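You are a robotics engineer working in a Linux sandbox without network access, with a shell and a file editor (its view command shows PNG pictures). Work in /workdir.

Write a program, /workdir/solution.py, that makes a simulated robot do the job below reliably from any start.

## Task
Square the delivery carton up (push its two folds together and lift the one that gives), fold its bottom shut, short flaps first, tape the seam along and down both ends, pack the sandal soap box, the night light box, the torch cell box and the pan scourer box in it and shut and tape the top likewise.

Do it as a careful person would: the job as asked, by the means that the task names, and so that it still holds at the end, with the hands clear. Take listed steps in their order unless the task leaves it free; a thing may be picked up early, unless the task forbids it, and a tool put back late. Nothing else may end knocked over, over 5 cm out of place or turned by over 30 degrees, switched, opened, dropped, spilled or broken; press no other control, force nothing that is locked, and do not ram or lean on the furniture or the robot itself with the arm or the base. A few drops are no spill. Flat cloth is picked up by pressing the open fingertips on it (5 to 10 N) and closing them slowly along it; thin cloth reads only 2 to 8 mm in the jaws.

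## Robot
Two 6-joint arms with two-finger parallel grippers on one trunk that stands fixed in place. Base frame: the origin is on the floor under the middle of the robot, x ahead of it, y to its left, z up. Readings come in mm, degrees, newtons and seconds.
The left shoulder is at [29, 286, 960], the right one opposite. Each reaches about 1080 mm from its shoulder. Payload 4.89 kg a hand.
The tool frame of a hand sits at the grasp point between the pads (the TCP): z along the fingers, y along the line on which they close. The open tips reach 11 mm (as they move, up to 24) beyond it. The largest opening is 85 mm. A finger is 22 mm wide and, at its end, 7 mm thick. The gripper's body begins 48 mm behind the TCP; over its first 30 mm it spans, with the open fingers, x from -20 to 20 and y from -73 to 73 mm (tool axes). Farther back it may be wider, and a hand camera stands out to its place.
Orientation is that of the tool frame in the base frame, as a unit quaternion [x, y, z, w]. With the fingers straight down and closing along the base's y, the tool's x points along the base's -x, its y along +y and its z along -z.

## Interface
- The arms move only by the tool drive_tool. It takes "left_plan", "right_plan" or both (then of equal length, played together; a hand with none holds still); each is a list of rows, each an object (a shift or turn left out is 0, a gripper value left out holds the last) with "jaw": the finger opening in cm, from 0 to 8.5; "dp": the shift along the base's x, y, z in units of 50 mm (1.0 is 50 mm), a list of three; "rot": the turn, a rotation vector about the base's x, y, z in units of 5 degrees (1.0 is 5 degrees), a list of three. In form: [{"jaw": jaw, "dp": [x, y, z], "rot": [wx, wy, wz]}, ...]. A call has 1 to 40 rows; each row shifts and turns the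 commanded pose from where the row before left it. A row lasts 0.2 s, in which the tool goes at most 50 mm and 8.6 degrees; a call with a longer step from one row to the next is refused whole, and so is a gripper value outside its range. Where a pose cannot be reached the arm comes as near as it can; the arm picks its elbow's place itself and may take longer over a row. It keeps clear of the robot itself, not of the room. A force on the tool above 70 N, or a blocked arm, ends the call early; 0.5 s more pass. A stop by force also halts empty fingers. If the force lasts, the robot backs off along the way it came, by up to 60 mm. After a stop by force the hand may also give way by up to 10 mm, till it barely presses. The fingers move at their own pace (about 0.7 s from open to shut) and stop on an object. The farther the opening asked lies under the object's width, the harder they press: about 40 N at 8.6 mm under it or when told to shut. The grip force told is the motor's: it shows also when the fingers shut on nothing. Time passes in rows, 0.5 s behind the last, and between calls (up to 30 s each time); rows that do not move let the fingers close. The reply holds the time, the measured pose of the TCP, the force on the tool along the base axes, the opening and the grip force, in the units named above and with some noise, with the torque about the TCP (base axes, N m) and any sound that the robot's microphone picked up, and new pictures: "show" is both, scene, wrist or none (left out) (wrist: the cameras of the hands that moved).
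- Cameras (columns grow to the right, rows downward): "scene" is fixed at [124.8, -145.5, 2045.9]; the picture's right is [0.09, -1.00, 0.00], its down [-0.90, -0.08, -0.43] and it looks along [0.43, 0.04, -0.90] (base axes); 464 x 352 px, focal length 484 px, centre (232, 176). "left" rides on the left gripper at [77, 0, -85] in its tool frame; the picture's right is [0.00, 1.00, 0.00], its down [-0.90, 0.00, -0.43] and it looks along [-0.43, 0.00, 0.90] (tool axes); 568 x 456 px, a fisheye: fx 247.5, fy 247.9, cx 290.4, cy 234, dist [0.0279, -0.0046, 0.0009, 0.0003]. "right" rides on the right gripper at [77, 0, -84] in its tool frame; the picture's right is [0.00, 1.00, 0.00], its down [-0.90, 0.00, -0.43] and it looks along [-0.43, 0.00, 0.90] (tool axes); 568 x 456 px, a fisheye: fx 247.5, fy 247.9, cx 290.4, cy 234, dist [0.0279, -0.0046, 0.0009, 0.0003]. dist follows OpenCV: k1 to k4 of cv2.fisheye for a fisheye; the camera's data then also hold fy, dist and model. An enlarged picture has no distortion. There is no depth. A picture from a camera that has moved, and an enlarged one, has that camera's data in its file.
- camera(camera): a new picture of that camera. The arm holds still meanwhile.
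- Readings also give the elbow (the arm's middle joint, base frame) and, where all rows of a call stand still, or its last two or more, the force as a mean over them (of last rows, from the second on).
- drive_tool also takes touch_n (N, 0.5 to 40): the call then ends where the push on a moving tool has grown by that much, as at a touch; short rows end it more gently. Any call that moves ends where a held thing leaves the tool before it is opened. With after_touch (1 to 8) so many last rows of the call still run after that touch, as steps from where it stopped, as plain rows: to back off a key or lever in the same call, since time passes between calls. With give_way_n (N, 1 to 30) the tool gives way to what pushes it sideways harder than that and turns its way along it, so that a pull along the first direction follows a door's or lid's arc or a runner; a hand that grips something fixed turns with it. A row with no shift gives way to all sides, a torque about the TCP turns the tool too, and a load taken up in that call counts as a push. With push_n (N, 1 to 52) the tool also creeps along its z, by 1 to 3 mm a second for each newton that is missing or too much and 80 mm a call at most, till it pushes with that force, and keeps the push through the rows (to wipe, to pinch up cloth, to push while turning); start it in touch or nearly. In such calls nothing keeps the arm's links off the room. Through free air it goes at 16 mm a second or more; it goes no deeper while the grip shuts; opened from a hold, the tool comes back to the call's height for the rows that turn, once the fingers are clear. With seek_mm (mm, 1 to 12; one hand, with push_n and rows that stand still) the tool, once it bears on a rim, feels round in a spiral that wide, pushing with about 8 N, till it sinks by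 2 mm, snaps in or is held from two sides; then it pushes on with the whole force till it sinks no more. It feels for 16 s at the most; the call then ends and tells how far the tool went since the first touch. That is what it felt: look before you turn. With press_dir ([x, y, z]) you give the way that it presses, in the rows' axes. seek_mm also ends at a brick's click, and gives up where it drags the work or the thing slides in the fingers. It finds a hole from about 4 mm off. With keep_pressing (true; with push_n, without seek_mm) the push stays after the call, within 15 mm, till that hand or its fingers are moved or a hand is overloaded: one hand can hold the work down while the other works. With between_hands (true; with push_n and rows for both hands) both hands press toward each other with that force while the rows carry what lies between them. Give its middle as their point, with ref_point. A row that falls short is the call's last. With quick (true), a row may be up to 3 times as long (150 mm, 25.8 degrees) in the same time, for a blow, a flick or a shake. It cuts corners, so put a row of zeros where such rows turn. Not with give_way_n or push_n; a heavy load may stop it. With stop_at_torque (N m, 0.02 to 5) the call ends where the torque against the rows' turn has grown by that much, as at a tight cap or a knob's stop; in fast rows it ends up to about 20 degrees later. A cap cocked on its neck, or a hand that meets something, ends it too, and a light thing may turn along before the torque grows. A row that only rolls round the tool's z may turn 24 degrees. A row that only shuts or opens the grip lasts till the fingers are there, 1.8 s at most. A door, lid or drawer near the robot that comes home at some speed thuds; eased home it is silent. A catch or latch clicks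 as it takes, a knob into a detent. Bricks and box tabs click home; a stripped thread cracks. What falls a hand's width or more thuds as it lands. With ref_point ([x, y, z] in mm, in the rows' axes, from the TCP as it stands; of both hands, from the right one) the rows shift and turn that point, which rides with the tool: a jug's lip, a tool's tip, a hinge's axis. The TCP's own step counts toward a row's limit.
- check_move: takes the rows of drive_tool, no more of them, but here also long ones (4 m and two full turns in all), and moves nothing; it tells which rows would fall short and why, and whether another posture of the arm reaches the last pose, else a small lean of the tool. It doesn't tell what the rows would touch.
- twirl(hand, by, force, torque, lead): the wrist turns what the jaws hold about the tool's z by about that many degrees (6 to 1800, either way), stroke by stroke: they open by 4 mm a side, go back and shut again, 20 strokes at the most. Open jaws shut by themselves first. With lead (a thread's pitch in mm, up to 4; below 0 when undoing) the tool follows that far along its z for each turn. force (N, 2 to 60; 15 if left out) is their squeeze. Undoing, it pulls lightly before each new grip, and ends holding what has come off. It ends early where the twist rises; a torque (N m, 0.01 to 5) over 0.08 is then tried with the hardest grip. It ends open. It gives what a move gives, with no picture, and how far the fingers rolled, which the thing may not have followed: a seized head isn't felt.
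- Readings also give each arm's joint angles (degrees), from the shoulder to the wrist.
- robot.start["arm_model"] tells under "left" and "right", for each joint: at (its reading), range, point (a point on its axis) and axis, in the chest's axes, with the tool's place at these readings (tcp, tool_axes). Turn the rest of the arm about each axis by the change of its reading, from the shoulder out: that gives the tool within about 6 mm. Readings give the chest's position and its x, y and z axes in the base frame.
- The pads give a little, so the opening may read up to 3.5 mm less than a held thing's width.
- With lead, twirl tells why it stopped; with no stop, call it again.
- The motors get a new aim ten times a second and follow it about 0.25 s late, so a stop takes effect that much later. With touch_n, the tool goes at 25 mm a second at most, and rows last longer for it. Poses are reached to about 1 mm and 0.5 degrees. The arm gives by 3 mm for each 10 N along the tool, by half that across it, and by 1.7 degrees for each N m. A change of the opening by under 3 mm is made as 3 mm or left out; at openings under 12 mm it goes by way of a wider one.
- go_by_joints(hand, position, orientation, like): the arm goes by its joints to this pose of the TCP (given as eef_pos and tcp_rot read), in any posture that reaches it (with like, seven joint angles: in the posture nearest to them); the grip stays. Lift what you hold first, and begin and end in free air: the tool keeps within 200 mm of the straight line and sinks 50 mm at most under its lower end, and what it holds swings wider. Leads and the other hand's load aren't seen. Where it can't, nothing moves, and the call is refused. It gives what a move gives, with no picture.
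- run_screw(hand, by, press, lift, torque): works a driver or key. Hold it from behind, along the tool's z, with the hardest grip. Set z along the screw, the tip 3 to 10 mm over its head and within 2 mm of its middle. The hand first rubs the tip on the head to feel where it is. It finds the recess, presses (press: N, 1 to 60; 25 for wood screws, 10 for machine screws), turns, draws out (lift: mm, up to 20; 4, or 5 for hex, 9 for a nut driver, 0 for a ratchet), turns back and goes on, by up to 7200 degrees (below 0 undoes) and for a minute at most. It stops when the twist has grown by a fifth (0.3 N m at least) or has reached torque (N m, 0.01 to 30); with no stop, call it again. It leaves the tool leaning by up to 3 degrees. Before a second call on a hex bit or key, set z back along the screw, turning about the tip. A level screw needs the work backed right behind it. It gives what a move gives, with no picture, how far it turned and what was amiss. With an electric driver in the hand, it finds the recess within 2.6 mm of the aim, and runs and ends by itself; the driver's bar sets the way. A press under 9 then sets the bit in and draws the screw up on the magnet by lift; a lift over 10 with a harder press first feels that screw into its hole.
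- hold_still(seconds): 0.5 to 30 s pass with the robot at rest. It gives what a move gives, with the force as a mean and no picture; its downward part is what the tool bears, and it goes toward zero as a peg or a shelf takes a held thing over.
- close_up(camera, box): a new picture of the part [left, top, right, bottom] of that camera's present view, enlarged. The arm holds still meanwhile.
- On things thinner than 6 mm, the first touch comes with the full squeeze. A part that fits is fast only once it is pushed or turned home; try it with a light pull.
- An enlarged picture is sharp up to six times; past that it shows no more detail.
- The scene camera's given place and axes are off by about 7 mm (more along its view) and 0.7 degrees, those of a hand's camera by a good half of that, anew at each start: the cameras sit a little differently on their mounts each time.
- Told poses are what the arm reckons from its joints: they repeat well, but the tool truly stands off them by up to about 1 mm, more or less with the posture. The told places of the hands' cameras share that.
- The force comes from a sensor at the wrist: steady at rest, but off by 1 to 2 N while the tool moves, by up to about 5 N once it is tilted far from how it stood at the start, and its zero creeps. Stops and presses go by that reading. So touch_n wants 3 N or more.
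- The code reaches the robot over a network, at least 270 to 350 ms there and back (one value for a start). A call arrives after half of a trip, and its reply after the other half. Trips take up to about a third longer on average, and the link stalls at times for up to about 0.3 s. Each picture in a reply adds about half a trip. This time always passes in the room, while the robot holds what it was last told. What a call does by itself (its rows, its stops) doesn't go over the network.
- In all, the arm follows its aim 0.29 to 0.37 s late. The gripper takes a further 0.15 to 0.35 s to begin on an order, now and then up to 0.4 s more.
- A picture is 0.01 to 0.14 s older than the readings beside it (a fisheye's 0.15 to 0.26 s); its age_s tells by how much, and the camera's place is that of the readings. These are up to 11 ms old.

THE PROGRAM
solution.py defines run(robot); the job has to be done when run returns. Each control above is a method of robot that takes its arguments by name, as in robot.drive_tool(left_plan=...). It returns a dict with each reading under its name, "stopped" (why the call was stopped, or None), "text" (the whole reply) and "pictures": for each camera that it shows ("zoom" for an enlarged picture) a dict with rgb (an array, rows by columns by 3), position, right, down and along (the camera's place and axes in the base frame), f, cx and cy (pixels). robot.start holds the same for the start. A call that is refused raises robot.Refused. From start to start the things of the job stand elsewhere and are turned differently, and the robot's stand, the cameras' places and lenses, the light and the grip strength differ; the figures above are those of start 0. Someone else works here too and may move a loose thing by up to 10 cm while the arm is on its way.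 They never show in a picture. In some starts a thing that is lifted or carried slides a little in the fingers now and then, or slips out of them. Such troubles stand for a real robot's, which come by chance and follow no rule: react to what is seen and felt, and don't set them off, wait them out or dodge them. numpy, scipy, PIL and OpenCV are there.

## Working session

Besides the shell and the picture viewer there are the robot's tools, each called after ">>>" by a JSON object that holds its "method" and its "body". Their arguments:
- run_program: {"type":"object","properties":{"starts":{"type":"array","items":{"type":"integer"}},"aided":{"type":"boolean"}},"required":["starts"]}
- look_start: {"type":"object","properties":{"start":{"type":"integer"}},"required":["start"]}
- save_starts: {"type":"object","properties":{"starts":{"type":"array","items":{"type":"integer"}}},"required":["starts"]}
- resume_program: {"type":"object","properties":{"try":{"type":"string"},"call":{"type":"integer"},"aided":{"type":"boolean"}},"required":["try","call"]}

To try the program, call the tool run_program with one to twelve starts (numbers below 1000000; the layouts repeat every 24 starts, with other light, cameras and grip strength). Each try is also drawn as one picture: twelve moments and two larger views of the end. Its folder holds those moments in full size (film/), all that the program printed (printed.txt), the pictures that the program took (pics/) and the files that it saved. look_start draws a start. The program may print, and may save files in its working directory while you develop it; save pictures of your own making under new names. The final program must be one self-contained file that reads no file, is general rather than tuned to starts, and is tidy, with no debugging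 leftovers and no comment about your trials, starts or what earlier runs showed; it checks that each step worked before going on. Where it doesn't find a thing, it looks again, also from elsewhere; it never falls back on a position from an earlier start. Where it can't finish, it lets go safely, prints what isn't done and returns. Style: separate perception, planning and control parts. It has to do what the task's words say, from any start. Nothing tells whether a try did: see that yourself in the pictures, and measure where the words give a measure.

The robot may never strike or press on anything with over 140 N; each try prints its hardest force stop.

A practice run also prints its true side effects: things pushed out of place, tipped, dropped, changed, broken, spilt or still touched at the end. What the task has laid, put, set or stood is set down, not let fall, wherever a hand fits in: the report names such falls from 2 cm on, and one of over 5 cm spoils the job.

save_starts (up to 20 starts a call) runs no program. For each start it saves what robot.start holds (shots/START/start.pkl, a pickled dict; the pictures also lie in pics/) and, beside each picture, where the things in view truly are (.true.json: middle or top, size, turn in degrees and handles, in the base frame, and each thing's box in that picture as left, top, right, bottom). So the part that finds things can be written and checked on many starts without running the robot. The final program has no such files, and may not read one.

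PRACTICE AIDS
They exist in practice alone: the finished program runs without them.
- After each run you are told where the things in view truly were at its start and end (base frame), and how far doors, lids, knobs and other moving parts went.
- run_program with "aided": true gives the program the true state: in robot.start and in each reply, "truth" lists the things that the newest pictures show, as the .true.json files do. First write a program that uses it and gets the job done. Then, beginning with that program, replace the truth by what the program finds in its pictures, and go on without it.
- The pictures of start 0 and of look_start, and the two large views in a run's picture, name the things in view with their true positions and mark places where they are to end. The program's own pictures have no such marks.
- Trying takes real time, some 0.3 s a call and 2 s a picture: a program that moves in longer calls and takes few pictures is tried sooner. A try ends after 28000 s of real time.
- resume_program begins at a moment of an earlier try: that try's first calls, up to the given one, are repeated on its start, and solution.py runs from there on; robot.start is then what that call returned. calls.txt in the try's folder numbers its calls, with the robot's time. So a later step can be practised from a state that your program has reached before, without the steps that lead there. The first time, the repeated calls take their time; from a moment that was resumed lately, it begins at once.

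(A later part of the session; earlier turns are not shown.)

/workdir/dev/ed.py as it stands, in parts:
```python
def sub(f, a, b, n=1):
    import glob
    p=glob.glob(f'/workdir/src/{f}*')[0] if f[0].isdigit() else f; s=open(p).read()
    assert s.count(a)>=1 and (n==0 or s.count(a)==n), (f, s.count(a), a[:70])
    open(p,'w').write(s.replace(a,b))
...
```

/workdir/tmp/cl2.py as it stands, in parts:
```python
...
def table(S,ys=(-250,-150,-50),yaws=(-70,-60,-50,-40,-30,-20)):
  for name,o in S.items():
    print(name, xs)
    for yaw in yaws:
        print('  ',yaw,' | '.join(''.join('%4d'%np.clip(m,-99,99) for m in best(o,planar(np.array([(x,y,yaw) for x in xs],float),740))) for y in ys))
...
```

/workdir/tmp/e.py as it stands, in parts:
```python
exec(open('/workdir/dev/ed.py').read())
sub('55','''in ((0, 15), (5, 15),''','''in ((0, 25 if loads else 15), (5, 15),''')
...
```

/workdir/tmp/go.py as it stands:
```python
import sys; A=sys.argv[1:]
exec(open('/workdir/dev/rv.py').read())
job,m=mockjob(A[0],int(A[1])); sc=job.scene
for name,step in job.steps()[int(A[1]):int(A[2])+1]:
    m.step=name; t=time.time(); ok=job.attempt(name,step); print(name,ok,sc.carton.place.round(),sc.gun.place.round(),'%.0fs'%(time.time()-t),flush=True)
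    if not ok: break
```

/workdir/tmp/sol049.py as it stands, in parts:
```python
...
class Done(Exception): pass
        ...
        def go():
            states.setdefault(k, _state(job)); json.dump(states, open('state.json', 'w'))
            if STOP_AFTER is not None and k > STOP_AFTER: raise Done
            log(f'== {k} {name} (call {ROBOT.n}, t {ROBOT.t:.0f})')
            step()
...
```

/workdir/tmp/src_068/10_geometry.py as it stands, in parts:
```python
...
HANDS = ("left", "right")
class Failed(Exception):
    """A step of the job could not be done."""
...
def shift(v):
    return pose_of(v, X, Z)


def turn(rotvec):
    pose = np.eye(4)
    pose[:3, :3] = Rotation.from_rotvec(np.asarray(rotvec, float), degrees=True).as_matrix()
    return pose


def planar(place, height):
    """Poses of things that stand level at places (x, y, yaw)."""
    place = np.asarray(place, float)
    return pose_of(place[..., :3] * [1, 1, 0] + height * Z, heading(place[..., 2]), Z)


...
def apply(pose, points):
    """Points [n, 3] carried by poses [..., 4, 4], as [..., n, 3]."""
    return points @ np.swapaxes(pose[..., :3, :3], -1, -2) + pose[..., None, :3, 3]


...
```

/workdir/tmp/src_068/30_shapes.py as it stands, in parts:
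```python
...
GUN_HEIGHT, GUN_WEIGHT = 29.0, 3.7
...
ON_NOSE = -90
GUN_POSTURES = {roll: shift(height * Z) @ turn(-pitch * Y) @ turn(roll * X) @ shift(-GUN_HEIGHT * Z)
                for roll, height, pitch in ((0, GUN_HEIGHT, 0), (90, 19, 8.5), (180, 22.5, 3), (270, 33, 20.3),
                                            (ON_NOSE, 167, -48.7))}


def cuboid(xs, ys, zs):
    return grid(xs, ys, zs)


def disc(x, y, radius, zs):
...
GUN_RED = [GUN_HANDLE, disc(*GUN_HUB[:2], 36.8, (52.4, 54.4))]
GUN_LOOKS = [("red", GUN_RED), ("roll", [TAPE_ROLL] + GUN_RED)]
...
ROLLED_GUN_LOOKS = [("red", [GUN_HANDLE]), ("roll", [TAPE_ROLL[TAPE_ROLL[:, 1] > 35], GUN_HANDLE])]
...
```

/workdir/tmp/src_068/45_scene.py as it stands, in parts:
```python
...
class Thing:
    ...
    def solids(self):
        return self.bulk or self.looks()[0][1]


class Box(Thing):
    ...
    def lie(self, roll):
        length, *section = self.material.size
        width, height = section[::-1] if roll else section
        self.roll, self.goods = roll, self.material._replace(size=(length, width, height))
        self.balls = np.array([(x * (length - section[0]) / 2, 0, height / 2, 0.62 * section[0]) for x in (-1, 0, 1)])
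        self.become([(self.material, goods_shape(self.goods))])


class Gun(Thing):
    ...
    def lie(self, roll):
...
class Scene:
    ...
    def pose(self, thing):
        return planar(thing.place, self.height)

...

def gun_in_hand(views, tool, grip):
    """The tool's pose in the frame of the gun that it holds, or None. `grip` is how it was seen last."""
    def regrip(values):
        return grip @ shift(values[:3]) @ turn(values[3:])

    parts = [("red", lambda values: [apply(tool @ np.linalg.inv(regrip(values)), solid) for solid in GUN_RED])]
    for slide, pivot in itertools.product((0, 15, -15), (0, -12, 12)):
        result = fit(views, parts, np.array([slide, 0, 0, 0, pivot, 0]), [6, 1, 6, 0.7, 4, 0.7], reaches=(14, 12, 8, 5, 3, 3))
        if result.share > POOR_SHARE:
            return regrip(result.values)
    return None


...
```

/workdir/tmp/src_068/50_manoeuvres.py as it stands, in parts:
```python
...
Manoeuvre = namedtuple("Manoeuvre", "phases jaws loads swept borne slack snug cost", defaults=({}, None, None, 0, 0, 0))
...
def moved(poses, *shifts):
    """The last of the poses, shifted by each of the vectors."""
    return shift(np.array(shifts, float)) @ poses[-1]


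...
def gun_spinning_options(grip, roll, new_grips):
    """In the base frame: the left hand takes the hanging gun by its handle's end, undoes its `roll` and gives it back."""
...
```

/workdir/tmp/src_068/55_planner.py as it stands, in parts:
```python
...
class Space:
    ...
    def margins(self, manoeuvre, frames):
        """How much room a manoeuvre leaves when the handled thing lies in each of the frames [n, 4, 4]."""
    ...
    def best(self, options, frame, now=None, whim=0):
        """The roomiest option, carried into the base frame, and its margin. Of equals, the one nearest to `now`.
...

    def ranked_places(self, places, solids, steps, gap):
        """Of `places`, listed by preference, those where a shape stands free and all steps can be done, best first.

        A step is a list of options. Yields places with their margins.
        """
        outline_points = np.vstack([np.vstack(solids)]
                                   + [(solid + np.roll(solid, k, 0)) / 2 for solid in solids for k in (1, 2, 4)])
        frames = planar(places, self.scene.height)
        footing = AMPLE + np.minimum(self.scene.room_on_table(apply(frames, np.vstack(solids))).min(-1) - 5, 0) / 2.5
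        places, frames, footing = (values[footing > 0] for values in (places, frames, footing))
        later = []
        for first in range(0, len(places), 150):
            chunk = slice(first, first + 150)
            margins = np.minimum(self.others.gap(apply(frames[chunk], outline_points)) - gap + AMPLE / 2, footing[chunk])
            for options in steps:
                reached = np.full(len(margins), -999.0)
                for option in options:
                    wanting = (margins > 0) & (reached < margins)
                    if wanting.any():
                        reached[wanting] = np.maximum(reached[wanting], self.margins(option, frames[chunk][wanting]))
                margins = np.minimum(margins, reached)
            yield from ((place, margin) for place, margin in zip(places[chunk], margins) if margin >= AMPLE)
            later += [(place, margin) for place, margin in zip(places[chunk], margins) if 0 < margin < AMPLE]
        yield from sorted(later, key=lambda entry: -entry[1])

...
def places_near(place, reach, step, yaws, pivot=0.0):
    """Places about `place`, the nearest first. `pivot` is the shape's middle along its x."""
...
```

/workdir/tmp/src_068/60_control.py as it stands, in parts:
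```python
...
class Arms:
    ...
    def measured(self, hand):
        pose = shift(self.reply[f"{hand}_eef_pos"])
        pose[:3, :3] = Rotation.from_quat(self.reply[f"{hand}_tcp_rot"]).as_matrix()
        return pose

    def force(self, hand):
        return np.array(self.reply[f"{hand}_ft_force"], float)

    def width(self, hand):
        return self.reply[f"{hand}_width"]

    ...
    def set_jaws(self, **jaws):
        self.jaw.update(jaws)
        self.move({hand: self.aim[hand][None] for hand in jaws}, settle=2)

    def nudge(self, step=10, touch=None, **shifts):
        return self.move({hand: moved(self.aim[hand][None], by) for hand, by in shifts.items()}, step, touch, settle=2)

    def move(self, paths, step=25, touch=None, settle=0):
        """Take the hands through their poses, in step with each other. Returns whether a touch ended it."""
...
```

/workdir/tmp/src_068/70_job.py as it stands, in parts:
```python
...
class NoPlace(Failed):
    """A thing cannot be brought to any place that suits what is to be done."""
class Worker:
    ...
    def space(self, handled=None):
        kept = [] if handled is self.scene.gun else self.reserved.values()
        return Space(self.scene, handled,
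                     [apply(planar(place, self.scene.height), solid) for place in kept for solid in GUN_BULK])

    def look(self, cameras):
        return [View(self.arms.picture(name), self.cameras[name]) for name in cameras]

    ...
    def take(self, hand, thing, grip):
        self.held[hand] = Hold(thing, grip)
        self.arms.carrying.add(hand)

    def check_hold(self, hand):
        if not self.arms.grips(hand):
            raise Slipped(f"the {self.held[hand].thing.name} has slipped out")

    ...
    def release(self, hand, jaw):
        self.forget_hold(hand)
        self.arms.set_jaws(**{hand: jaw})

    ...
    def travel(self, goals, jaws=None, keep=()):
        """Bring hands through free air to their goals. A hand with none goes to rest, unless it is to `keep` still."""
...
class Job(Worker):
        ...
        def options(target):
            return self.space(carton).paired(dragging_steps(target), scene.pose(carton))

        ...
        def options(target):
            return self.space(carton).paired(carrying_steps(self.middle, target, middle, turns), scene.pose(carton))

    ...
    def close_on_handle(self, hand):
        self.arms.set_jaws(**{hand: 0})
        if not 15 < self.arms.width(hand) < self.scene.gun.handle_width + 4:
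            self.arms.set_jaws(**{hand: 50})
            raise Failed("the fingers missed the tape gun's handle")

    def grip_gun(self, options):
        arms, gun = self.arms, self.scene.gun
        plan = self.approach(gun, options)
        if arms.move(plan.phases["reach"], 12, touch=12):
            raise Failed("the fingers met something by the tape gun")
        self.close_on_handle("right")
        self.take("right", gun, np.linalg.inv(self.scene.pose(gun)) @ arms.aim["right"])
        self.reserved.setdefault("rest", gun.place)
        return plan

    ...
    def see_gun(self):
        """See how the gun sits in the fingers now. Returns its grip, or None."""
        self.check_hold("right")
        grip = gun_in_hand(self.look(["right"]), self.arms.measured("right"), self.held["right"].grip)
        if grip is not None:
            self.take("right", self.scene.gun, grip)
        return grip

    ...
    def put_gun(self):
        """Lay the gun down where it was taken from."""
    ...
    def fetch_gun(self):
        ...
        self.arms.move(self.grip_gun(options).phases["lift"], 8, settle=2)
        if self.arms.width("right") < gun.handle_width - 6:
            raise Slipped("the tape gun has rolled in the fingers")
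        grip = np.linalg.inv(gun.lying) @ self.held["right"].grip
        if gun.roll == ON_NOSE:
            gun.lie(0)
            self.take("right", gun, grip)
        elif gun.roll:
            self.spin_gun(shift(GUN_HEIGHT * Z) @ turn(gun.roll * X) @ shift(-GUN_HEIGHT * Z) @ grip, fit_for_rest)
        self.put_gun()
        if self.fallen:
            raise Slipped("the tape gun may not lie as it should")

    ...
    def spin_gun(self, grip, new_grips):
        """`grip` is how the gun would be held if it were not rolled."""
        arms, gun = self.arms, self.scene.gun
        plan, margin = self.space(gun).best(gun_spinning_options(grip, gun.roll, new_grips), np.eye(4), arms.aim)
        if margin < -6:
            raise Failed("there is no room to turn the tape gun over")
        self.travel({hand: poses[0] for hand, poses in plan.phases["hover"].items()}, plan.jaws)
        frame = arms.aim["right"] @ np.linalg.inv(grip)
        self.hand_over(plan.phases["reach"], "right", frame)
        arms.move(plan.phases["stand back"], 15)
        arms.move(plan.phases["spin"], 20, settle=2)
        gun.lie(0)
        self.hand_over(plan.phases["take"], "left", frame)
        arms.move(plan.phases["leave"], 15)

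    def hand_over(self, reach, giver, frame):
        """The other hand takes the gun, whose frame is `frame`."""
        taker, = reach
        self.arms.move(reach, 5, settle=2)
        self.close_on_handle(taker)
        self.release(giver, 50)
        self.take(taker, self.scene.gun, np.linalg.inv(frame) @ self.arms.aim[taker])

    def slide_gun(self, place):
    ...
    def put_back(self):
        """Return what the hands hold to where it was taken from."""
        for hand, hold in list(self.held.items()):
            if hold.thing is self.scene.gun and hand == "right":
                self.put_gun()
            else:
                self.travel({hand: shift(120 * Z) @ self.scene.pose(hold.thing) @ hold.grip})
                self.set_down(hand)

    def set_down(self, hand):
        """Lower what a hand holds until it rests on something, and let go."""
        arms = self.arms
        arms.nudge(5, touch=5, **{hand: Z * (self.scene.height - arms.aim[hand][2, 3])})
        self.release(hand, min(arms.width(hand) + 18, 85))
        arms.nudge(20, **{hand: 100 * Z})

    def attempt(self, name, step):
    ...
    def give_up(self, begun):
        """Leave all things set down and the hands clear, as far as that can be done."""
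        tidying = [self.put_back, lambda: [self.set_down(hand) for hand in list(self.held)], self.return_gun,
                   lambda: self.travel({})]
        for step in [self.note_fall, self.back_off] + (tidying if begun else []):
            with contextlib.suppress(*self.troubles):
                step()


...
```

```bash
cd /workdir; for s in 141; do echo "### $s"; grep -B12 -A22 "PRINT Could" runs/069_start$s/log.txt | cut -c1-190; done; for s in 5019 139; do echo "### $s"; grep -B2 -A16 "PRINT Could" runs/069_start$s/log.txt | grep -v "cam \|back_off" | cut -c1-190; done
```

```text
### 141
  218 t731 travel:1838 r10 L[ 593.9  -75.8 1054.4] F[ 1.3 -1.1 -0.5] w85/0 R[ 550.1 -250.7 1072.9] F[ 0.  -0.8 -0.8] w85/0 
  219 cam left
  220 cam right
    locate carton [ 605.2 -195.6  -40.1    0.4    1.5  -23.7  -17.8] share 0.95 moved 0.2 spread [0.4 0.4 0.2 0.6 0.6 0.6 0.7] 
    locate tape gun [ 496.5 -709.    24.7] share 0.40 moved 122.8 spread [10.  14.5  7.7] 
== 11 pack the night light box (call 220, t 731)
  221 t739 travel:1838 r26 L[759.8  62.2 856.4] F[ 0.9 -0.7 -0.1] w60/0 R[ 429.8 -560.  1180.1] F[-0.5 -0.7 -0.1] w85/0 
  222 cam left
    locate night light box [761.5  57.9 -31.5] share 0.93 moved 3.0 spread [0.8 0.7 0.9] 
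    confirm 3.0006888913652974 [761.5  57.9 -31.5] []
    locate tape gun [ 402.3 -645.7   18.7] share 0.00 moved 0.0 spread [25. 25. 12.] 
  223 t744 pick_box:2464 r9 L[758.7  59.4 792.6] F[ 0.6 -0.5 -0.9] w60/0 stopped in row 9 (left hand): the force on the tool changed by as much
PRINT Could not pack the night light box: the fingers met something by the night light box
  224 t746 note_fall:1823 r0 L[758.7  59.6 792.6] F[ 0.7 -0.2 -0.8] w60/0 R[ 429.8 -560.  1180. ] F[-0.9 -0.4  0.6] w85/0 
  225 t748 back_off:1954 r4 L[758.6  59.9 812.5] F[ 0.7 -0.5 -1. ] w60/0 
  226 t752 back_off:1954 r5 L[758.6  59.7 852.3] F[ 0.4 -0.6 -0.6] w60/0 
  227 t755 back_off:1954 r6 L[758.2  59.7 912.3] F[ 0.3 -0.7 -0.8] w60/0 
== 11 pack the night light box (call 227, t 755)
  228 t758 travel:1838 r4 L[757.8  59.5 856.1] F[ 0.6 -0.3 -0.9] w60/0 R[ 429.9 -560.  1180. ] F[-0.9 -0.2  0.4] w85/0 
  229 cam left
    locate night light box [726.5   3.3 -30.2] share 0.71 moved 65.4 spread [0.9 0.7 1. ] 
    confirm None [761.5  57.9 -31.5] []
  230 t761 travel:1838 r10 L[617.4 202.  918.8] F[ 1.7 -1.2 -0.5] w85/0 R[ 429.8 -560.2 1179.9] F[-0.8 -0.8  0.2] w85/0 
  231 cam left
    locate night light box [728.1   1.8 -31.1] share 0.83 moved 65.5 spread [1.1 1.1 1.1] 
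    locate tape gun [ 463.1 -542.6   -8. ] share 0.10 moved 160.7 spread [ 3.9 21.1  9.3] 
  232 t769 travel:1838 r26 L[731.4   0.1 856.7] F[-0.4  0.7  0. ] w60/0 R[ 430.  -560.1 1179.9] F[-0.8 -0.7  0.3] w85/0 
  233 cam left
    locate night light box [726.8   4.1 -30.8] share 0.76 moved 2.8 spread [0.9 0.7 1. ] 
    confirm 2.7570669300504207 [727.1   3.1 -31.1] []
    locate tape gun [ 402.3 -645.7   18.7] share 0.00 moved 0.0 spread [25. 25. 12.] 
  234 t774 pick_box:2464 r9 L[729.8   1.2 781.1] F[0.1 0.3 0.2] w60/0 
  235 t776 pick_box:2466 r3 L[729.7   1.4 781.3] F[-1.4  1.1  0.9] w41/18 
  236 t778 pick_box:2471 r8 L[730.1   1.3 881.6] F[-0.3 -0.2 -1.1] w41/18 
  237 t788 travel:1838 r40 L[ 521.3  267.8 1192.6] F[ 0.2  0.  -1.1] w41/17 R[ 429.9 -560.  1180. ] F[-0.6 -0.6  0.6] w85/0 
### 5019
  241 t796 pick_box:2471 r8 L[388.4 204.7 881.7] F[ 0.5 -0.5 -0.4] w41/20 
  242 t800 travel:1838 r20 L[ 555.3   21.5 1007.8] F[ 0.7 -0.2  0.8] w37/0 R[ 430.  -560.1 1180.7] F[ 0.6 -0.6 -0.6] w85/0 heard: thud stopped in row 10 (left hand): the held thing left the 
PRINT Could not pack the night light box: what the left hand held has slipped out
  243 t802 note_fall:1823 r0 L[ 555.2   21.5 1007.9] F[ 0.3 -0.3  0.9] w37/0 R[ 430.1 -560.1 1180.6] F[ 1.  -0.4 -0.6] w85/0 
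  247 t821 travel:1838 r33 L[547.5 206.8 982.1] F[ 1.3 -1.8  1. ] w85/0 R[ 685.6   34.8 1013.4] F[ 0.4 -0.9 -0.7] w85/0 
    rediscover night light box False [ 551.7   21.1 -172.2] 0 Goods(name='night light box', size=(118, 42, 36), hue=(0.44, -0.46)) 
  250 t827 travel:1838 r10 L[ 392.4   61.6 1107.6] F[ 0.5 -0.4 -1.8] w85/0 R[ 651.  -197.1 1064.1] F[-0.1 -1.7 -2.4] w85/0 
    rediscover night light box True [519.6  77.3   2. ] 0 Goods(name='night light box', size=(118, 42, 36), hue=(0.44, -0.46)) 
== 11 pack the night light box (call 252, t 827)
  253 t836 travel:1838 r20 L[523.8  76.7 857.5] F[ 0.4 -0.5  1.2] w60/0 R[ 430.3 -559.7 1180.5] F[ 1.  -0.5 -0.7] w85/0 
    locate night light box [520.6  79.2   3.7] share 0.76 moved 2.8 spread [1.  0.6 1.1] 
### 139
  239 t885 pick_box:2466 r3 R[570.1  39.1 782.1] F[-0.2 -1.3  1. ] w41/15 
  240 t887 pick_box:2471 r8 R[570.2  38.8 845.3] F[ 1.  -1.1  0.1] w37/0 stopped in row 6 (right hand): the held thing left the tool; the comma
PRINT Could not pack the night light box: what the right hand held has slipped out
  241 t888 note_fall:1823 r0 L[ 430.1  330.2 1180.2] F[ 0.9  0.  -0.2] w85/0 R[570.2  38.8 845. ] F[ 0.7 -1.2  0. ] w37/0 
  245 t904 travel:1838 r25 L[684.5 237.9 938.1] F[ 1.  -0.9  0.4] w85/0 R[398.3 117.4 983.1] F[1.1 0.5 1.2] w85/0 
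    rediscover night light box True [566.9  36.7   9.7] 0 Goods(name='night light box', size=(118, 42, 36), hue=(0.44, -0.46)) 
== 11 pack the night light box (call 247, t 904)
  248 t912 travel:1838 r18 L[ 429.8  329.7 1179.9] F[-0.4 -0.1  0.1] w85/0 R[570.3  36.9 856.8] F[ 0.1 -0.6 -0.6] w60/0 
    locate night light box [567.2  36.6   9.8] share 0.71 moved 0.4 spread [1.  0.6 1. ] 
    confirm 0.35851632465368266 [567.   36.7   9.7] []
    locate tape gun [1029.7 -459.1   46.9] share 0.00 moved 0.0 spread [25. 25. 12.] 
  250 t917 pick_box:2464 r9 R[570.7  37.4 781.8] F[ 0.4 -0.8 -0.1] w60/0 
  251 t920 pick_box:2466 r3 R[570.6  37.3 782. ] F[ 0.4 -1.   0. ] w41/16 
```

```bash
cd /workdir; python3 - <<'E'
exec(open('/workdir/dev/ed.py').read())
sub('45','''def gun_in_hand(views, tool, grip):
    """The tool's pose in the frame of the gun that it holds, or None. `grip` is how it was seen last."""
    def regrip(values):
        return grip @ shift(values[:3]) @ turn(values[3:])

    parts = [("red", lambda values: [apply(tool @ np.linalg.inv(regrip(values)), solid) for solid in GUN_RED])]
''','''def gun_in_hand(views, tool, grip, looks):
    """The tool's pose in the frame of the gun that it holds, or None. `grip` is how it was seen last."""
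    def regrip(values):
        return grip @ shift(values[:3]) @ turn(values[3:])

    def held(solids):
        return lambda values: [apply(tool @ np.linalg.inv(regrip(values)), solid) for solid in solids]

    parts = [(material, held(solids)) for material, solids in looks]
''')
sub('70','''self.arms.measured("right"), self.held["right"].grip)
        if grip is not None:''','''self.arms.measured("right"), self.held["right"].grip, GUN_LOOKS[:1])
        if grip is not None:''')
sub('30','''GUN_POSTURES = {roll: shift(height * Z) @ turn(-pitch * Y) @ turn(roll * X) @ shift(-GUN_HEIGHT * Z)
                for roll, height, pitch in ((0, GUN_HEIGHT, 0), (90, 19, 8.5), (180, 22.5, 3), (270, 33, 20.3),
                                            (ON_NOSE, 167, -48.7))}

''','''GUN_POSTURES = {roll: shift(height * Z) @ turn(-pitch * Y) @ turn(roll * X) @ shift(-GUN_HEIGHT * Z)
                for roll, height, pitch in ((0, GUN_HEIGHT, 0), (90, 19, 8.5), (180, 22.5, 3), (270, 33, 20.3),
                                            (ON_NOSE, 167, -48.7))}


def about_handle(roll):
    return shift(GUN_HEIGHT * Z) @ turn(roll * X) @ shift(-GUN_HEIGHT * Z)

''')
sub('70','''            self.spin_gun(shift(GUN_HEIGHT * Z) @ turn(gun.roll * X) @ shift(-GUN_HEIGHT * Z) @ grip, fit_for_rest)
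''','''            self.spin_gun(grip, fit_for_rest)
''')
sub('70','''        """`grip` is how the gun would be held if it were not rolled."""
        arms, gun = self.arms, self.scene.gun
        plan, margin = self.space(gun).best(gun_spinning_options(grip, gun.roll, new_grips), np.eye(4), arms.aim)
''','''        """Turn the gun, which is held at `grip`, the right way up by passing it to the left hand and back."""
        arms, gun = self.arms, self.scene.gun
        unrolled = about_handle(gun.roll) @ grip
        plan, margin = self.space(gun).best(gun_spinning_options(unrolled, gun.roll, new_grips), np.eye(4), arms.aim)
''')
sub('70','''        frame = arms.aim["right"] @ np.linalg.inv(grip)
        self.hand_over(plan.phases["reach"], "right", frame)
        arms.move(plan.phases["stand back"], 15)
        arms.move(plan.phases["spin"], 20, settle=2)
        gun.lie(0)
        self.hand_over(plan.phases["take"], "left", frame)
        arms.move(plan.phases["leave"], 15)

    def hand_over(self, reach, giver, frame):
        """The other hand takes the gun, whose frame is `frame`."""
        taker, = reach
        self.arms.move(reach, 5, settle=2)
        self.close_on_handle(taker)
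        self.release(giver, 50)
        self.take(taker, self.scene.gun, np.linalg.inv(frame) @ self.arms.aim[taker])
''','''        frame = arms.aim["right"] @ np.linalg.inv(unrolled)
        self.hand_over(plan.phases["reach"], "right", frame @ about_handle(gun.roll))
        arms.move(plan.phases["stand back"], 15)
        arms.move(plan.phases["spin"], 20, settle=2)
        self.hand_over(plan.phases["take"], "left", frame)
        arms.move(plan.phases["leave"], 15)

    def hand_over(self, reach, giver, frame):
        """The giver holds the gun so that it is seen to lie in `frame`, and the other hand takes it."""
        arms, gun, (taker,) = self.arms, self.scene.gun, reach
        waiting = {taker: arms.aim[taker][None]}
        for _ in range(3):
            self.check_hold(giver)
            grip = gun_in_hand(self.look(HANDS), arms.measured(giver), np.linalg.inv(frame) @ arms.aim[giver], ROLLED_GUN_LOOKS)
            if grip is not None:
                arms.move({giver: (frame @ grip)[None]}, 8)
            if not arms.move(reach, 5, touch=8, settle=2) and self.close_on_handle(taker):
                self.release(giver, 50)
                gun.lie(0)
                return self.take(taker, gun, np.linalg.inv(frame) @ reach[taker][-1])
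            arms.move(waiting, 10, settle=2)
        raise Failed(f"the {taker} hand cannot take the tape gun over")
''')
sub('70','''        self.arms.set_jaws(**{hand: 0})
        if not 15 < self.arms.width(hand) < self.scene.gun.handle_width + 4:
            self.arms.set_jaws(**{hand: 50})
            raise Failed("the fingers missed the tape gun's handle")
''','''        """Returns whether the fingers have it; if not, they open again."""
        self.arms.shut_evenly(hand)
        if 15 < self.arms.width(hand) < self.scene.gun.handle_width + 4:
            return True
        self.arms.set_jaws(**{hand: 50})
        return False
''')
sub('70','''        self.close_on_handle("right")
''','''        if not self.close_on_handle("right"):
            raise Failed("the fingers missed the tape gun's handle")
''')
sub('60','''    def nudge(self''','''    def shut_evenly(self, hand):
        """Shut a hand, and let it give way if one finger meets something firm before the other."""
        unloaded, across = self.force(hand), self.aim[hand][:3, 1]
        self.set_jaws(**{hand: 0})
        for _ in range(3):
            push = (self.force(hand) - unloaded) @ across
            if abs(push) > 6:
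                self.nudge(3, **{hand: across * np.clip(push / 2, -6, 6)})

    def nudge(self''')
sub('70','''        """Return what the hands hold to where it was taken from."""
        for hand, hold in list(self.held.items()):
            if hold.thing is self.scene.gun and hand == "right":
                self.put_gun()
            else:
                self.travel({hand: shift(120 * Z) @ self.scene.pose(hold.thing) @ hold.grip})
                self.set_down(hand)

    def set_down(self, hand):
        """Lower what a hand holds until it rests on something, and let go."""
        arms = self.arms
        arms.nudge(5, touch=5, **{hand: Z * (self.scene.height - arms.aim[hand][2, 3])})
        self.release(hand, min(arms.width(hand) + 18, 85))
        arms.nudge(20, **{hand: 100 * Z})
''','''        """Return what the hands hold to where it was taken from. The left hand does not reach the gun's place."""
        for hand, hold in list(self.held.items()):
            if hold.thing is not self.scene.gun:
                self.set_down(hand, self.scene.pose(hold.thing) @ hold.grip)
            elif hand == "right":
                self.put_gun()
        self.lay_aside()

    def lay_aside(self):
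        """Set what the hands hold down on a free part of the table."""
        for hand, (thing, grip) in list(self.held.items()):
            places = places_near(thing.place, 700, 50, thing.place[2] + np.arange(-180, 180, 30))
            laying = laying_option(hand, thing, grip)
            place, _ = next(self.space(thing).ranked_places(places, thing.solids(), [[laying]], 50, inset=60), (None, 0))
            if place is None:
                raise NoPlace(f"there is no place to lay the {thing.name} down")
            self.set_down(hand, planar(place, self.scene.height) @ laying.phases["lower"][hand][-1])
            self.fallen, thing.place = thing, place

    def set_down(self, hand, pose):
        """Lower a hand toward a pose until what it holds rests on something, and let go."""
        arms = self.arms
        self.travel({hand: shift(120 * Z) @ pose})
        arms.move({hand: moved([pose], -6 * Z)}, 5, touch=5)
        self.release(hand, min(arms.width(hand) + 18, 85))
        arms.nudge(20, **{hand: -70 * pose[:3, 2]})
''')
sub('70','''        tidying = [self.put_back, lambda: [self.set_down(hand) for hand in list(self.held)], self.return_gun,
                   lambda: self.travel({})]
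''','''        tidying = [self.put_back, self.lay_aside, self.return_gun, lambda: self.travel({})]
''')
sub('55','def ranked_places(self, places, solids, steps, gap):','def ranked_places(self, places, solids, steps, gap, inset=5):')
sub('55','''A step is a list of options. Yields places with their margins.''','''A step is a list of options; `inset` is the room wanted to the table's edges. Yields places with their margins.''')
sub('55','.min(-1) - 5, 0) / 2.5','.min(-1) - inset, 0) / 2.5')
E
sed -n 1,32p src/50_manoeuvres.py; sed -n '/^# ---- packing/,$p' src/50_manoeuvres.py; grep -n "def moved" -A6 src/*.py; sed -n 1,40p src/45_scene.py; cat dev/falltest.py dev/mock.py
```

```text
# ======================================================================================
# Planning: the manoeuvres, each in the frame of the thing that it handles
# ======================================================================================
# `phases` maps a name to each hand's poses; the first phase hovers clear of the thing.
# `swept` holds points that the thing passes; `borne` its poses and half its size in the phase "carry".
# `slack` lets the two hands' balls overlap, `snug` those of the fingers and the thing's neighbours.
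# `cost` is how much more room than the others' an option must leave to be chosen.
Manoeuvre = namedtuple("Manoeuvre", "phases jaws loads swept borne slack snug cost", defaults=({}, None, None, 0, 0, 0))
ROOT = 50  # things count as reaching on under the table, where what is slid into them cuts deep
SIDES = {"left": -1, "right": 1}  # the end of the carton, along its x, at which each hand works


def fingertip(point, z, x, jaw, edge=0.0):
    """Tool poses that put the fingertips' middle, moved by `edge` along the tool's x, at points."""
    return pose_of(point, x, z).reshape(-1, 4, 4) @ shift([-edge, 0, -tip_length(jaw)])


def leaning(lean, toward):
    """The tool's z when it points down and, by `lean`, toward a level direction."""
    return toward * sind(lean) - Z * cosd(lean)


def both(make, *args):
    return {hand: make(side, *args) for hand, side in SIDES.items()}


def moved(poses, *shifts):
    """The last of the poses, shifted by each of the vectors."""
    return shift(np.array(shifts, float)) @ poses[-1]


FEELING_SPOTS = np.array([(x, y, 0) for x in (-170, 0, 150, 320) for y in (-185, -80, 0, 80, 185)
src/50_manoeuvres.py:27:def moved(poses, *shifts):
src/50_manoeuvres.py-28-    """The last of the poses, shifted by each of the vectors."""
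src/50_manoeuvres.py-29-    return shift(np.array(shifts, float)) @ poses[-1]
src/50_manoeuvres.py-30-
src/50_manoeuvres.py-31-
src/50_manoeuvres.py-32-FEELING_SPOTS = np.array([(x, y, 0) for x in (-170, 0, 150, 320) for y in (-185, -80, 0, 80, 185)
src/50_manoeuvres.py-33-                          if abs(x - 75) > 100 or abs(y) > 125])
# ======================================================================================
# Perception: the things on the table
# ======================================================================================
GOOD_SHARE, FAIR_SHARE, POOR_SHARE = 0.75, 0.6, 0.4  # of a thing's outline that is met in the pictures
UNMOVED = 8.0  # a thing that seems to have moved less has not moved


class Thing:
    """What is believed of a thing: its place, its form (such as flap angles) and its looks."""

    def __init__(self, name, parts=(), size=50, bulk=None, period=180):
        self.name, self.size, self.bulk, self.period = name, size, bulk, period
        self.place, self.views = None, []
        self.become(parts)

    def become(self, parts, form=(), play=(), others=()):
        """`parts` pairs materials with shapes (solids, or functions of the form).

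        `play` is the form's spread; `others` are forms that the thing may have taken instead.
        """
        self.parts, self.form, self.play, self.others = parts, np.array(form, float), np.array(play, float), list(others)
        self.views = []

    def looks(self, form=None):
        form = self.form if form is None else form
        return [(material, shape(*form) if callable(shape) else shape) for material, shape in self.parts]

    def solids(self):
        return self.bulk or self.looks()[0][1]


class Box(Thing):
    """`goods` has its size as it lies: flat, or rolled onto its side."""
    rolls = (0, 90)

    def __init__(self, goods):
        super().__init__(goods.name)
        self.material = goods
        self.lie(0)

# falltest.py SEED N : random falls of the gun, offline
exec(open('/workdir/dev/rv.py').read())
gun_in_hand=lambda v,t,g:g
Scene.glance=lambda *a:False
def trial(run,step,place,roll,carton=None):
    job,m=mockjob(run,step); sc=job.scene; g=sc.gun; acts=[]; t0=time.time()
    job.bring(taping_steps(job.rim)); job.travel({})
    if carton is not None: sc.carton.place=np.array(carton)
    job.reserved['rest']=g.place; g.lie(roll); sp=job.space(g)
    if callable(place):
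        for _ in range(500):
            p=place(job.reserved['rest']); pts=apply(planar(p,740),np.vstack(g.solids()))
            if sc.room_on_table(pts).min()>-10 and sp.others.gap(apply(planar(p,740),g.balls[:,:3]),g.balls[:,3]*.8)>0: break
        place=p
    g.place=np.array(place,float)
    for n in ('slide_gun','spin_gun','carry','rake_gun'):
        def w(*a,_n=n,_o=getattr(job,n),**k):
            r=_o(*a,**k); acts.append(_n[:5]); return r
        setattr(job,n,w)
    def seek():
        a=job.arms.aim['right']; g.place=g.place+110*unit(-a[:3,2]*(X+Y)); job.fallen=None; job.travel({})
    job.seek_fallen=seek
    try: job.fetch_gun(); res='ok'
    except (Failed,ValueError) as e: res='FAIL '+str(e)
    print(run[-2:],step,np.round(place).astype(int).tolist(),roll,acts,res,'%.0fs'%(time.time()-t0),flush=True)
    return res=='ok',top(sc,f'{run[-2:]} {roll}',.25)
if sys.argv[0].endswith('falltest.py'):
    seed,n=map(int,sys.argv[1:3]); R=[]
    if seed==0:
        for a in (('048_start27',5,[292.7,-326.5,94.6],0,[435,-128,-12.]),('048_start32',5,[1052.3,-522.9,172],180),('048_start59',5,[1098.4,-528,137.6],270),('048_start33',5,[937.1,-597.4,123.3],270),
                  ('048_start43',5,[1059.5,-526,170.5],180),('047_start59',14,[1059,-614,114],90),('047_start51',14,[463,-708,125],180)): R.append(trial(*a))
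    rnd=np.random.default_rng(seed); runs=[os.path.basename(r) for r in sorted(glob.glob('/workdir/runs/04[78]_*')) if '"14"' in open(r+'/state.json').read()]
    for k in range(n):
        R.append(trial(runs[rnd.integers(len(runs))],int(rnd.choice([5,14])),lambda r:r+np.r_[rnd.normal([60,20],140),rnd.uniform(-180,180)],int(rnd.choice([0,0,180,180,90,270,270,-90,-90]))))
    print(sum(r[0] for r in R),'of',len(R)); bad=[r[1] for r in R if not r[0]]
    if bad: show(bad[:12],4)
import sys,os
exec(open('/workdir/dev/base0.py').read()); exec(open('/workdir/dev/kin.py').read())
def spheres(arm,q,w):
    p,R,P,A=arm.fk(q); out=[]
    def cap(a,b,r,n):
        for t in np.linspace(0,1,n): out.append(np.r_[a+(b-a)*t,r])
    cap(P[1],P[2]-A[2]*((P[2]-P[1])@A[2]),60,8)
    cap(P[2],P[3],48,9); cap(P[3],P[4],45,4); cap(P[4],p-R[:,2]*242,42,4)
    cap(p-R[:,2]*270,p-R[:,2]*125,40,6)
    T=lambda x,y,z,r: out.append(np.r_[p+R@[x,y,z],r])
    for s in(-1,1):
        T(0,s*(w/2+3),8,10);T(0,s*(w/2+5),-10,11);T(0,s*(w/2+15),-32,15);T(0,s*(42+w/7),-65,19)
    T(0,0,-75,25);T(80,0,-98,19);T(55,0,-112,10);T(-38,0,-100,20)
    return np.array(out)
class Mock:
    class Refused(Exception): pass
    def __init__(s,st,verbose=True):
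        s.start=st; s.A=arms(st); s.q={h:s.A[h].q0.copy() for h in s.A}; s.w={h:85. for h in s.A}; s.n=0; s.t=0
        s.c={h:(np.array(st[h+'_eef_pos'],float),Rot.from_quat(st[h+'_tcp_rot']).as_matrix()) for h in s.A}; s.verbose=verbose
    def reply(s):
        d={'stopped':None,'text':'','time_s':round(s.t,1),'pictures':{},'truth':[]}
        for h in s.A:
            d[h+'_eef_pos']=list(s.c[h][0]); d[h+'_tcp_rot']=list(Rot.from_matrix(s.c[h][1]).as_quat()); d[h+'_ft_force']=[0.,0,0]; d[h+'_moment']=[0,0,0]; d[h+'_width']=s.w[h]
            d[h+'_joint angles']=list(np.insert(s.q[h],2,0))
        return d
    def drive_tool(s,left_plan=None,right_plan=None,**kw):
        pl={h:v for h,v in(('left',left_plan),('right',right_plan)) if v}; s.n+=1
        Q={h:[] for h in pl}; gap=1e9; low=1e9; bad=''
        for i in range(len(next(iter(pl.values())))):
            for h,v in pl.items():
                r=v[i]; p,R=s.c[h]; p=p+np.array(r.get('dp',[0,0,0]))*50; R=Rot.from_rotvec(np.radians(np.array(r.get('rot',[0,0,0]))*5.)).as_matrix()@R
                s.c[h]=(p,R); s.w[h]=r.get('jaw',s.w[h]/10)*10
                q=s.A[h].ik(p,R,s.q[h])
                if q is None: bad+=f' NOIK-{h}'; q=s.q[h]
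                if ((q<s.A[h].lim[:,0])|(q>s.A[h].lim[:,1])).any() and 'LIM' not in bad: bad+=f' LIM-{h}'
                s.q[h]=q; Q[h].append(q)
            a,b=[spheres(s.A[h],s.q[h],s.w[h]) for h in('left','right')]
            gap=min(gap,(np.linalg.norm(a[:,None,:3]-b[None,:,:3],axis=2)-a[:,None,3]-b[None,:,3]).min())
            low=min(low,min((x[:25+6,2]-x[:25+6,3]).min() for x in(a,b))-740); s.t+=.2
        s.t+=.9
        o=f'{s.n:3d} gap{gap:.0f} low{low:.0f}'
        for h,v in Q.items():
            v=np.array(v); o+=f" {h[0]}{np.round(v[-1]).astype(int).tolist()} q5min{np.abs(v[:,4]).min():.0f}"
        if s.verbose or bad: print(o.replace(', ',','),bad[:40])
        return s.reply()
    def hold_still(s,seconds): s.n+=1; s.t+=seconds; return s.reply()
    def camera(s,**k): s.n+=1; return s.reply()
    close_up=camera
if __name__=='__main__':
    ns={}; exec(open('/workdir/solution.py').read(),ns); ns['print']=lambda *a:None
    ns['run'](Mock(pickle.load(open(f'/workdir/shots/{sys.argv[1]}/start.pkl','rb'))))
```

```bash
cd /workdir; tail -32 src/50_manoeuvres.py; python3 - <<'E'
f='/workdir/src/50_manoeuvres.py'
s=open(f).read().rstrip('\n')
s+='''


def laying_option(hand, thing, grip):
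    """A thing is laid down flat; where the hand is level with it, its far end goes down first."""
    far_end = shift(X * np.vstack(thing.solids())[:, 0].max())
    down = far_end @ turn(20 * (grip[2, 2] > -0.3) * Y) @ np.linalg.inv(far_end) @ grip
    return Manoeuvre({"hover": {hand: moved([down], 120 * Z)}, "lower": {hand: down[None]},
                      "leave": {hand: (down @ shift(-70 * Z))[None]}}, {hand: 60})


'''
open(f,'w').write(s)
E
grep -n "gun_in_hand" dev/*.py tmp/go.py; cat dev/dry.py | head -70; grep -n "def mockjob" -A12 dev/rv.py
```

```text
def pushing_options(goods):
    """Both fingers, side by side, push a box squarely along the carton's floor to the end wall."""
    start, end = (x - goods.size[1] / 2 - 11 for x in (SLOTS[goods.name][0] - 6, PUSHED_TO))

    def at(hand, lean, xs, heights):
        return {hand: fingertip(X * column(xs) + Z * column(heights), leaning(lean, -X), -X, 40)}
    above, low = RIM_ON_BOTTOM + FLAP + 45, CARTON_FLOOR + 10
    return [Manoeuvre({"hover": at(hand, lean, start, above), "enter": at(hand, lean, start, low),
                       "push": at(hand, 0, end, low),
                       "leave": at(hand, 0, [end - 12, end - 20], [low + 10, above])}, {hand: 40})
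            for lean in (4, 0) for hand in HANDS]


def folding_steps(rim):
    return [short_folding_options(rim), long_folding_options(rim)]


def taping_steps(rim):
    return [options(rim, DROOPED_GRIP) for options in (tape_middle_options, tape_end_options, tape_start_options)]


def lookout_options(hand, target, distance, azimuths):
    """Poses, in the base frame, from which a hand's camera looks at `target`; the best come first."""
    options = []
    for azimuth, elevation, roll in itertools.product(azimuths, (55, 68), (0, 90, -90, 180)):
        z = -heading(azimuth) * cosd(elevation) - Z * sind(elevation)
        pose = pose_of(target - distance * z, Z, z) @ turn(roll * Z) @ shift([-77, 0, 85])
        options.append(Manoeuvre({"hover": {hand: pose[None]}}, {hand: 85}))
    return options


dev/dry.py:71:gun_in_hand=lambda v,t,g:g
dev/falltest.py:3:gun_in_hand=lambda v,t,g:g
dev/tail.py:54:_gih = gun_in_hand
dev/tail.py:55:def gun_in_hand(views, tool, grip):
exec(open('/workdir/dev/lib.py').read())
class Mock:
    class Refused(Exception): pass
    def __init__(s,st):
        s.start=st; s.t=0; s.n=0; s.w={h:85. for h in HANDS}; s.job=None; s.worst={}
        s.c={h:Arms(s).measured(h) for h in HANDS}
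    def reply(s,stop=None):
        d={'stopped':stop,'text':'','time_s':s.t,'pictures':{}}
        for h in HANDS:
            d[h+'_eef_pos']=s.c[h][:3,3]; d[h+'_tcp_rot']=Rotation.from_matrix(s.c[h][:3,:3]).as_quat(); d[h+'_ft_force']=[0,0,0]; d[h+'_width']=max(s.w[h],22 if s.w[h]==0 else 0); d[h+'_finger_force']=20
        # clamp force
        gap=np.linalg.norm(s.c['left'][:3,3]-s.c['right'][:3,3])
        if s.w['left']==70 and gap<260: u=unit(s.c['right'][:3,3]-s.c['left'][:3,3]); d['right_ft_force']=17*u; d['left_ft_force']=-17*u
        if s.w['left']==60 and s.w['right']==60 and s.c['left'][2,3]<775 and s.c['right'][2,3]>890: d['right_ft_force']=[0,0,15]
        return d
    def note(s,k,v):
        if v<s.worst.get(k,(1e9,))[0]: s.worst[k]=(round(float(v)),s.step)
    def drive_tool(s,left_plan=None,right_plan=None,touch_n=None,**kw):
        pl={h:v for h,v in(('left',left_plan),('right',right_plan)) if v}; s.n+=1; P={h:[] for h in HANDS}; stop=None
        assert len(set(map(len,pl.values())))==1 and max(map(len,pl.values()))<=40
        for i in range(len(next(iter(pl.values())))):
            for h,v in pl.items():
                r=v[i]; assert np.linalg.norm(r['dp'])<=1.001 and np.linalg.norm(r['rot'])<=1.72,r
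                p=s.c[h][:3,3]+np.array(r['dp'])*50; s.c[h]=turn(np.array(r['rot'])*5)@s.c[h]; s.c[h][:3,3]=p; s.w[h]=r['jaw']*10
            for h in HANDS: P[h].append(s.c[h])
            s.t+=.2
            if touch_n and s.step.startswith('find') and min(s.c[h][2,3] for h in HANDS)<758.5: stop='changed by'; break
        s.t+=.9
        B={h:arm_body(h,np.array(P[h]),s.w[h]) for h in HANDS}
        s.note('room',min(b.room.min() for b in B.values()))
        s.note('links',arms_gap(B['left'],B['right'],99).min())
        sc=s.job.scene
        if sc.table.place is not None:
            for th in (sc.leaflet,sc.tray,sc.table):
                O=Obstacles([apply(sc.pose(th),x) for x in th.solids()])
                if not s.step.startswith('pack') or th is not sc.tray: s.note(th.name,min(O.gap(b.centres,b.radii).min() for b in B.values()))
        return s.reply(stop)
    def hold_still(s,seconds): s.t+=seconds; return s.reply()
def dry(i,verbose=False):
    table,places=pickle.load(open(f'/workdir/tmp/layout{i}.pkl','rb'))
    m=Mock(pickle.load(open(f'/workdir/shots/{i}/start.pkl','rb'))); job=m.job=Job(m); sc=job.scene; m.pics=0
    def survey(v):
        sc.height=740; sc.table.place=_table(table)
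        for x,p in zip([sc.carton,sc.gun,sc.tray,sc.leaflet]+sc.boxes,places): x.place=np.array(p,float)
        return []
    def look(c): m.pics+=len(c); return list(c)
    sc.survey=survey; sc.correct_height=lambda *a:None; sc.follow=lambda *a:0; sc.confirm=lambda *a:True; job.look=look
    job.arms.press_down=lambda h,f,u: job.arms.nudge(3,**{h:-2*Z})+0
    log=[]; choose=job.choose
    def ch(thing,options,*a):
        plan,mg=job.space(thing).best(options,sc.pose(thing),job.arms.aim)
        if mg<5 and f'{m.step[:9]}:{list(plan.phases)[2 if len(plan.phases)>2 else 1]}={mg:.0f}' not in log: log.append(f'{m.step[:9]}:{list(plan.phases)[2 if len(plan.phases)>2 else 1]}={mg:.0f}')
        return choose(thing,options,*a)
    job.choose=ch; t0=time.time(); pl=[]
    carry=job.carry
    def cr(turns,*a):
        carry(turns,*a); pl.append(m.step[:4]+('~' if turns==0 else '')+str(sc.carton.place.round().astype(int).tolist()).replace(' ',''))
    job.carry=cr
    for name,step in job.steps():
        m.step=name; t1=time.time(); before=None if sc.carton.place is None else (sc.carton.place.copy(),sc.gun.place.copy())
        try: step()
        except Failed as e:
            print(i,'FAILED',name,e,pl,log,flush=True)
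            if verbose: raise
            return job
        if before and abs(before[0]-sc.carton.place).max()>1 and name.startswith('squ'): pl.append(name[:4]+str(sc.carton.place.round().astype(int).tolist()).replace(' ',''))
        if before and abs(before[1]-sc.gun.place).max()>1 and name.startswith(('make','squ')): pl.append('GUN'+str((sc.gun.place-before[1]).round().astype(int).tolist()).replace(' ',''))
        if verbose: print(name,'%.0f %.0fs'%(m.t,time.time()-t1),flush=True)
    print(i,f'ok t{m.t:.0f} calls{m.n} pics{m.pics} cpu{time.time()-t0:.0f}',*pl,{k:(v[0],v[1][:9]) for k,v in m.worst.items() if v[0]<5},*log,flush=True)
    return job
```

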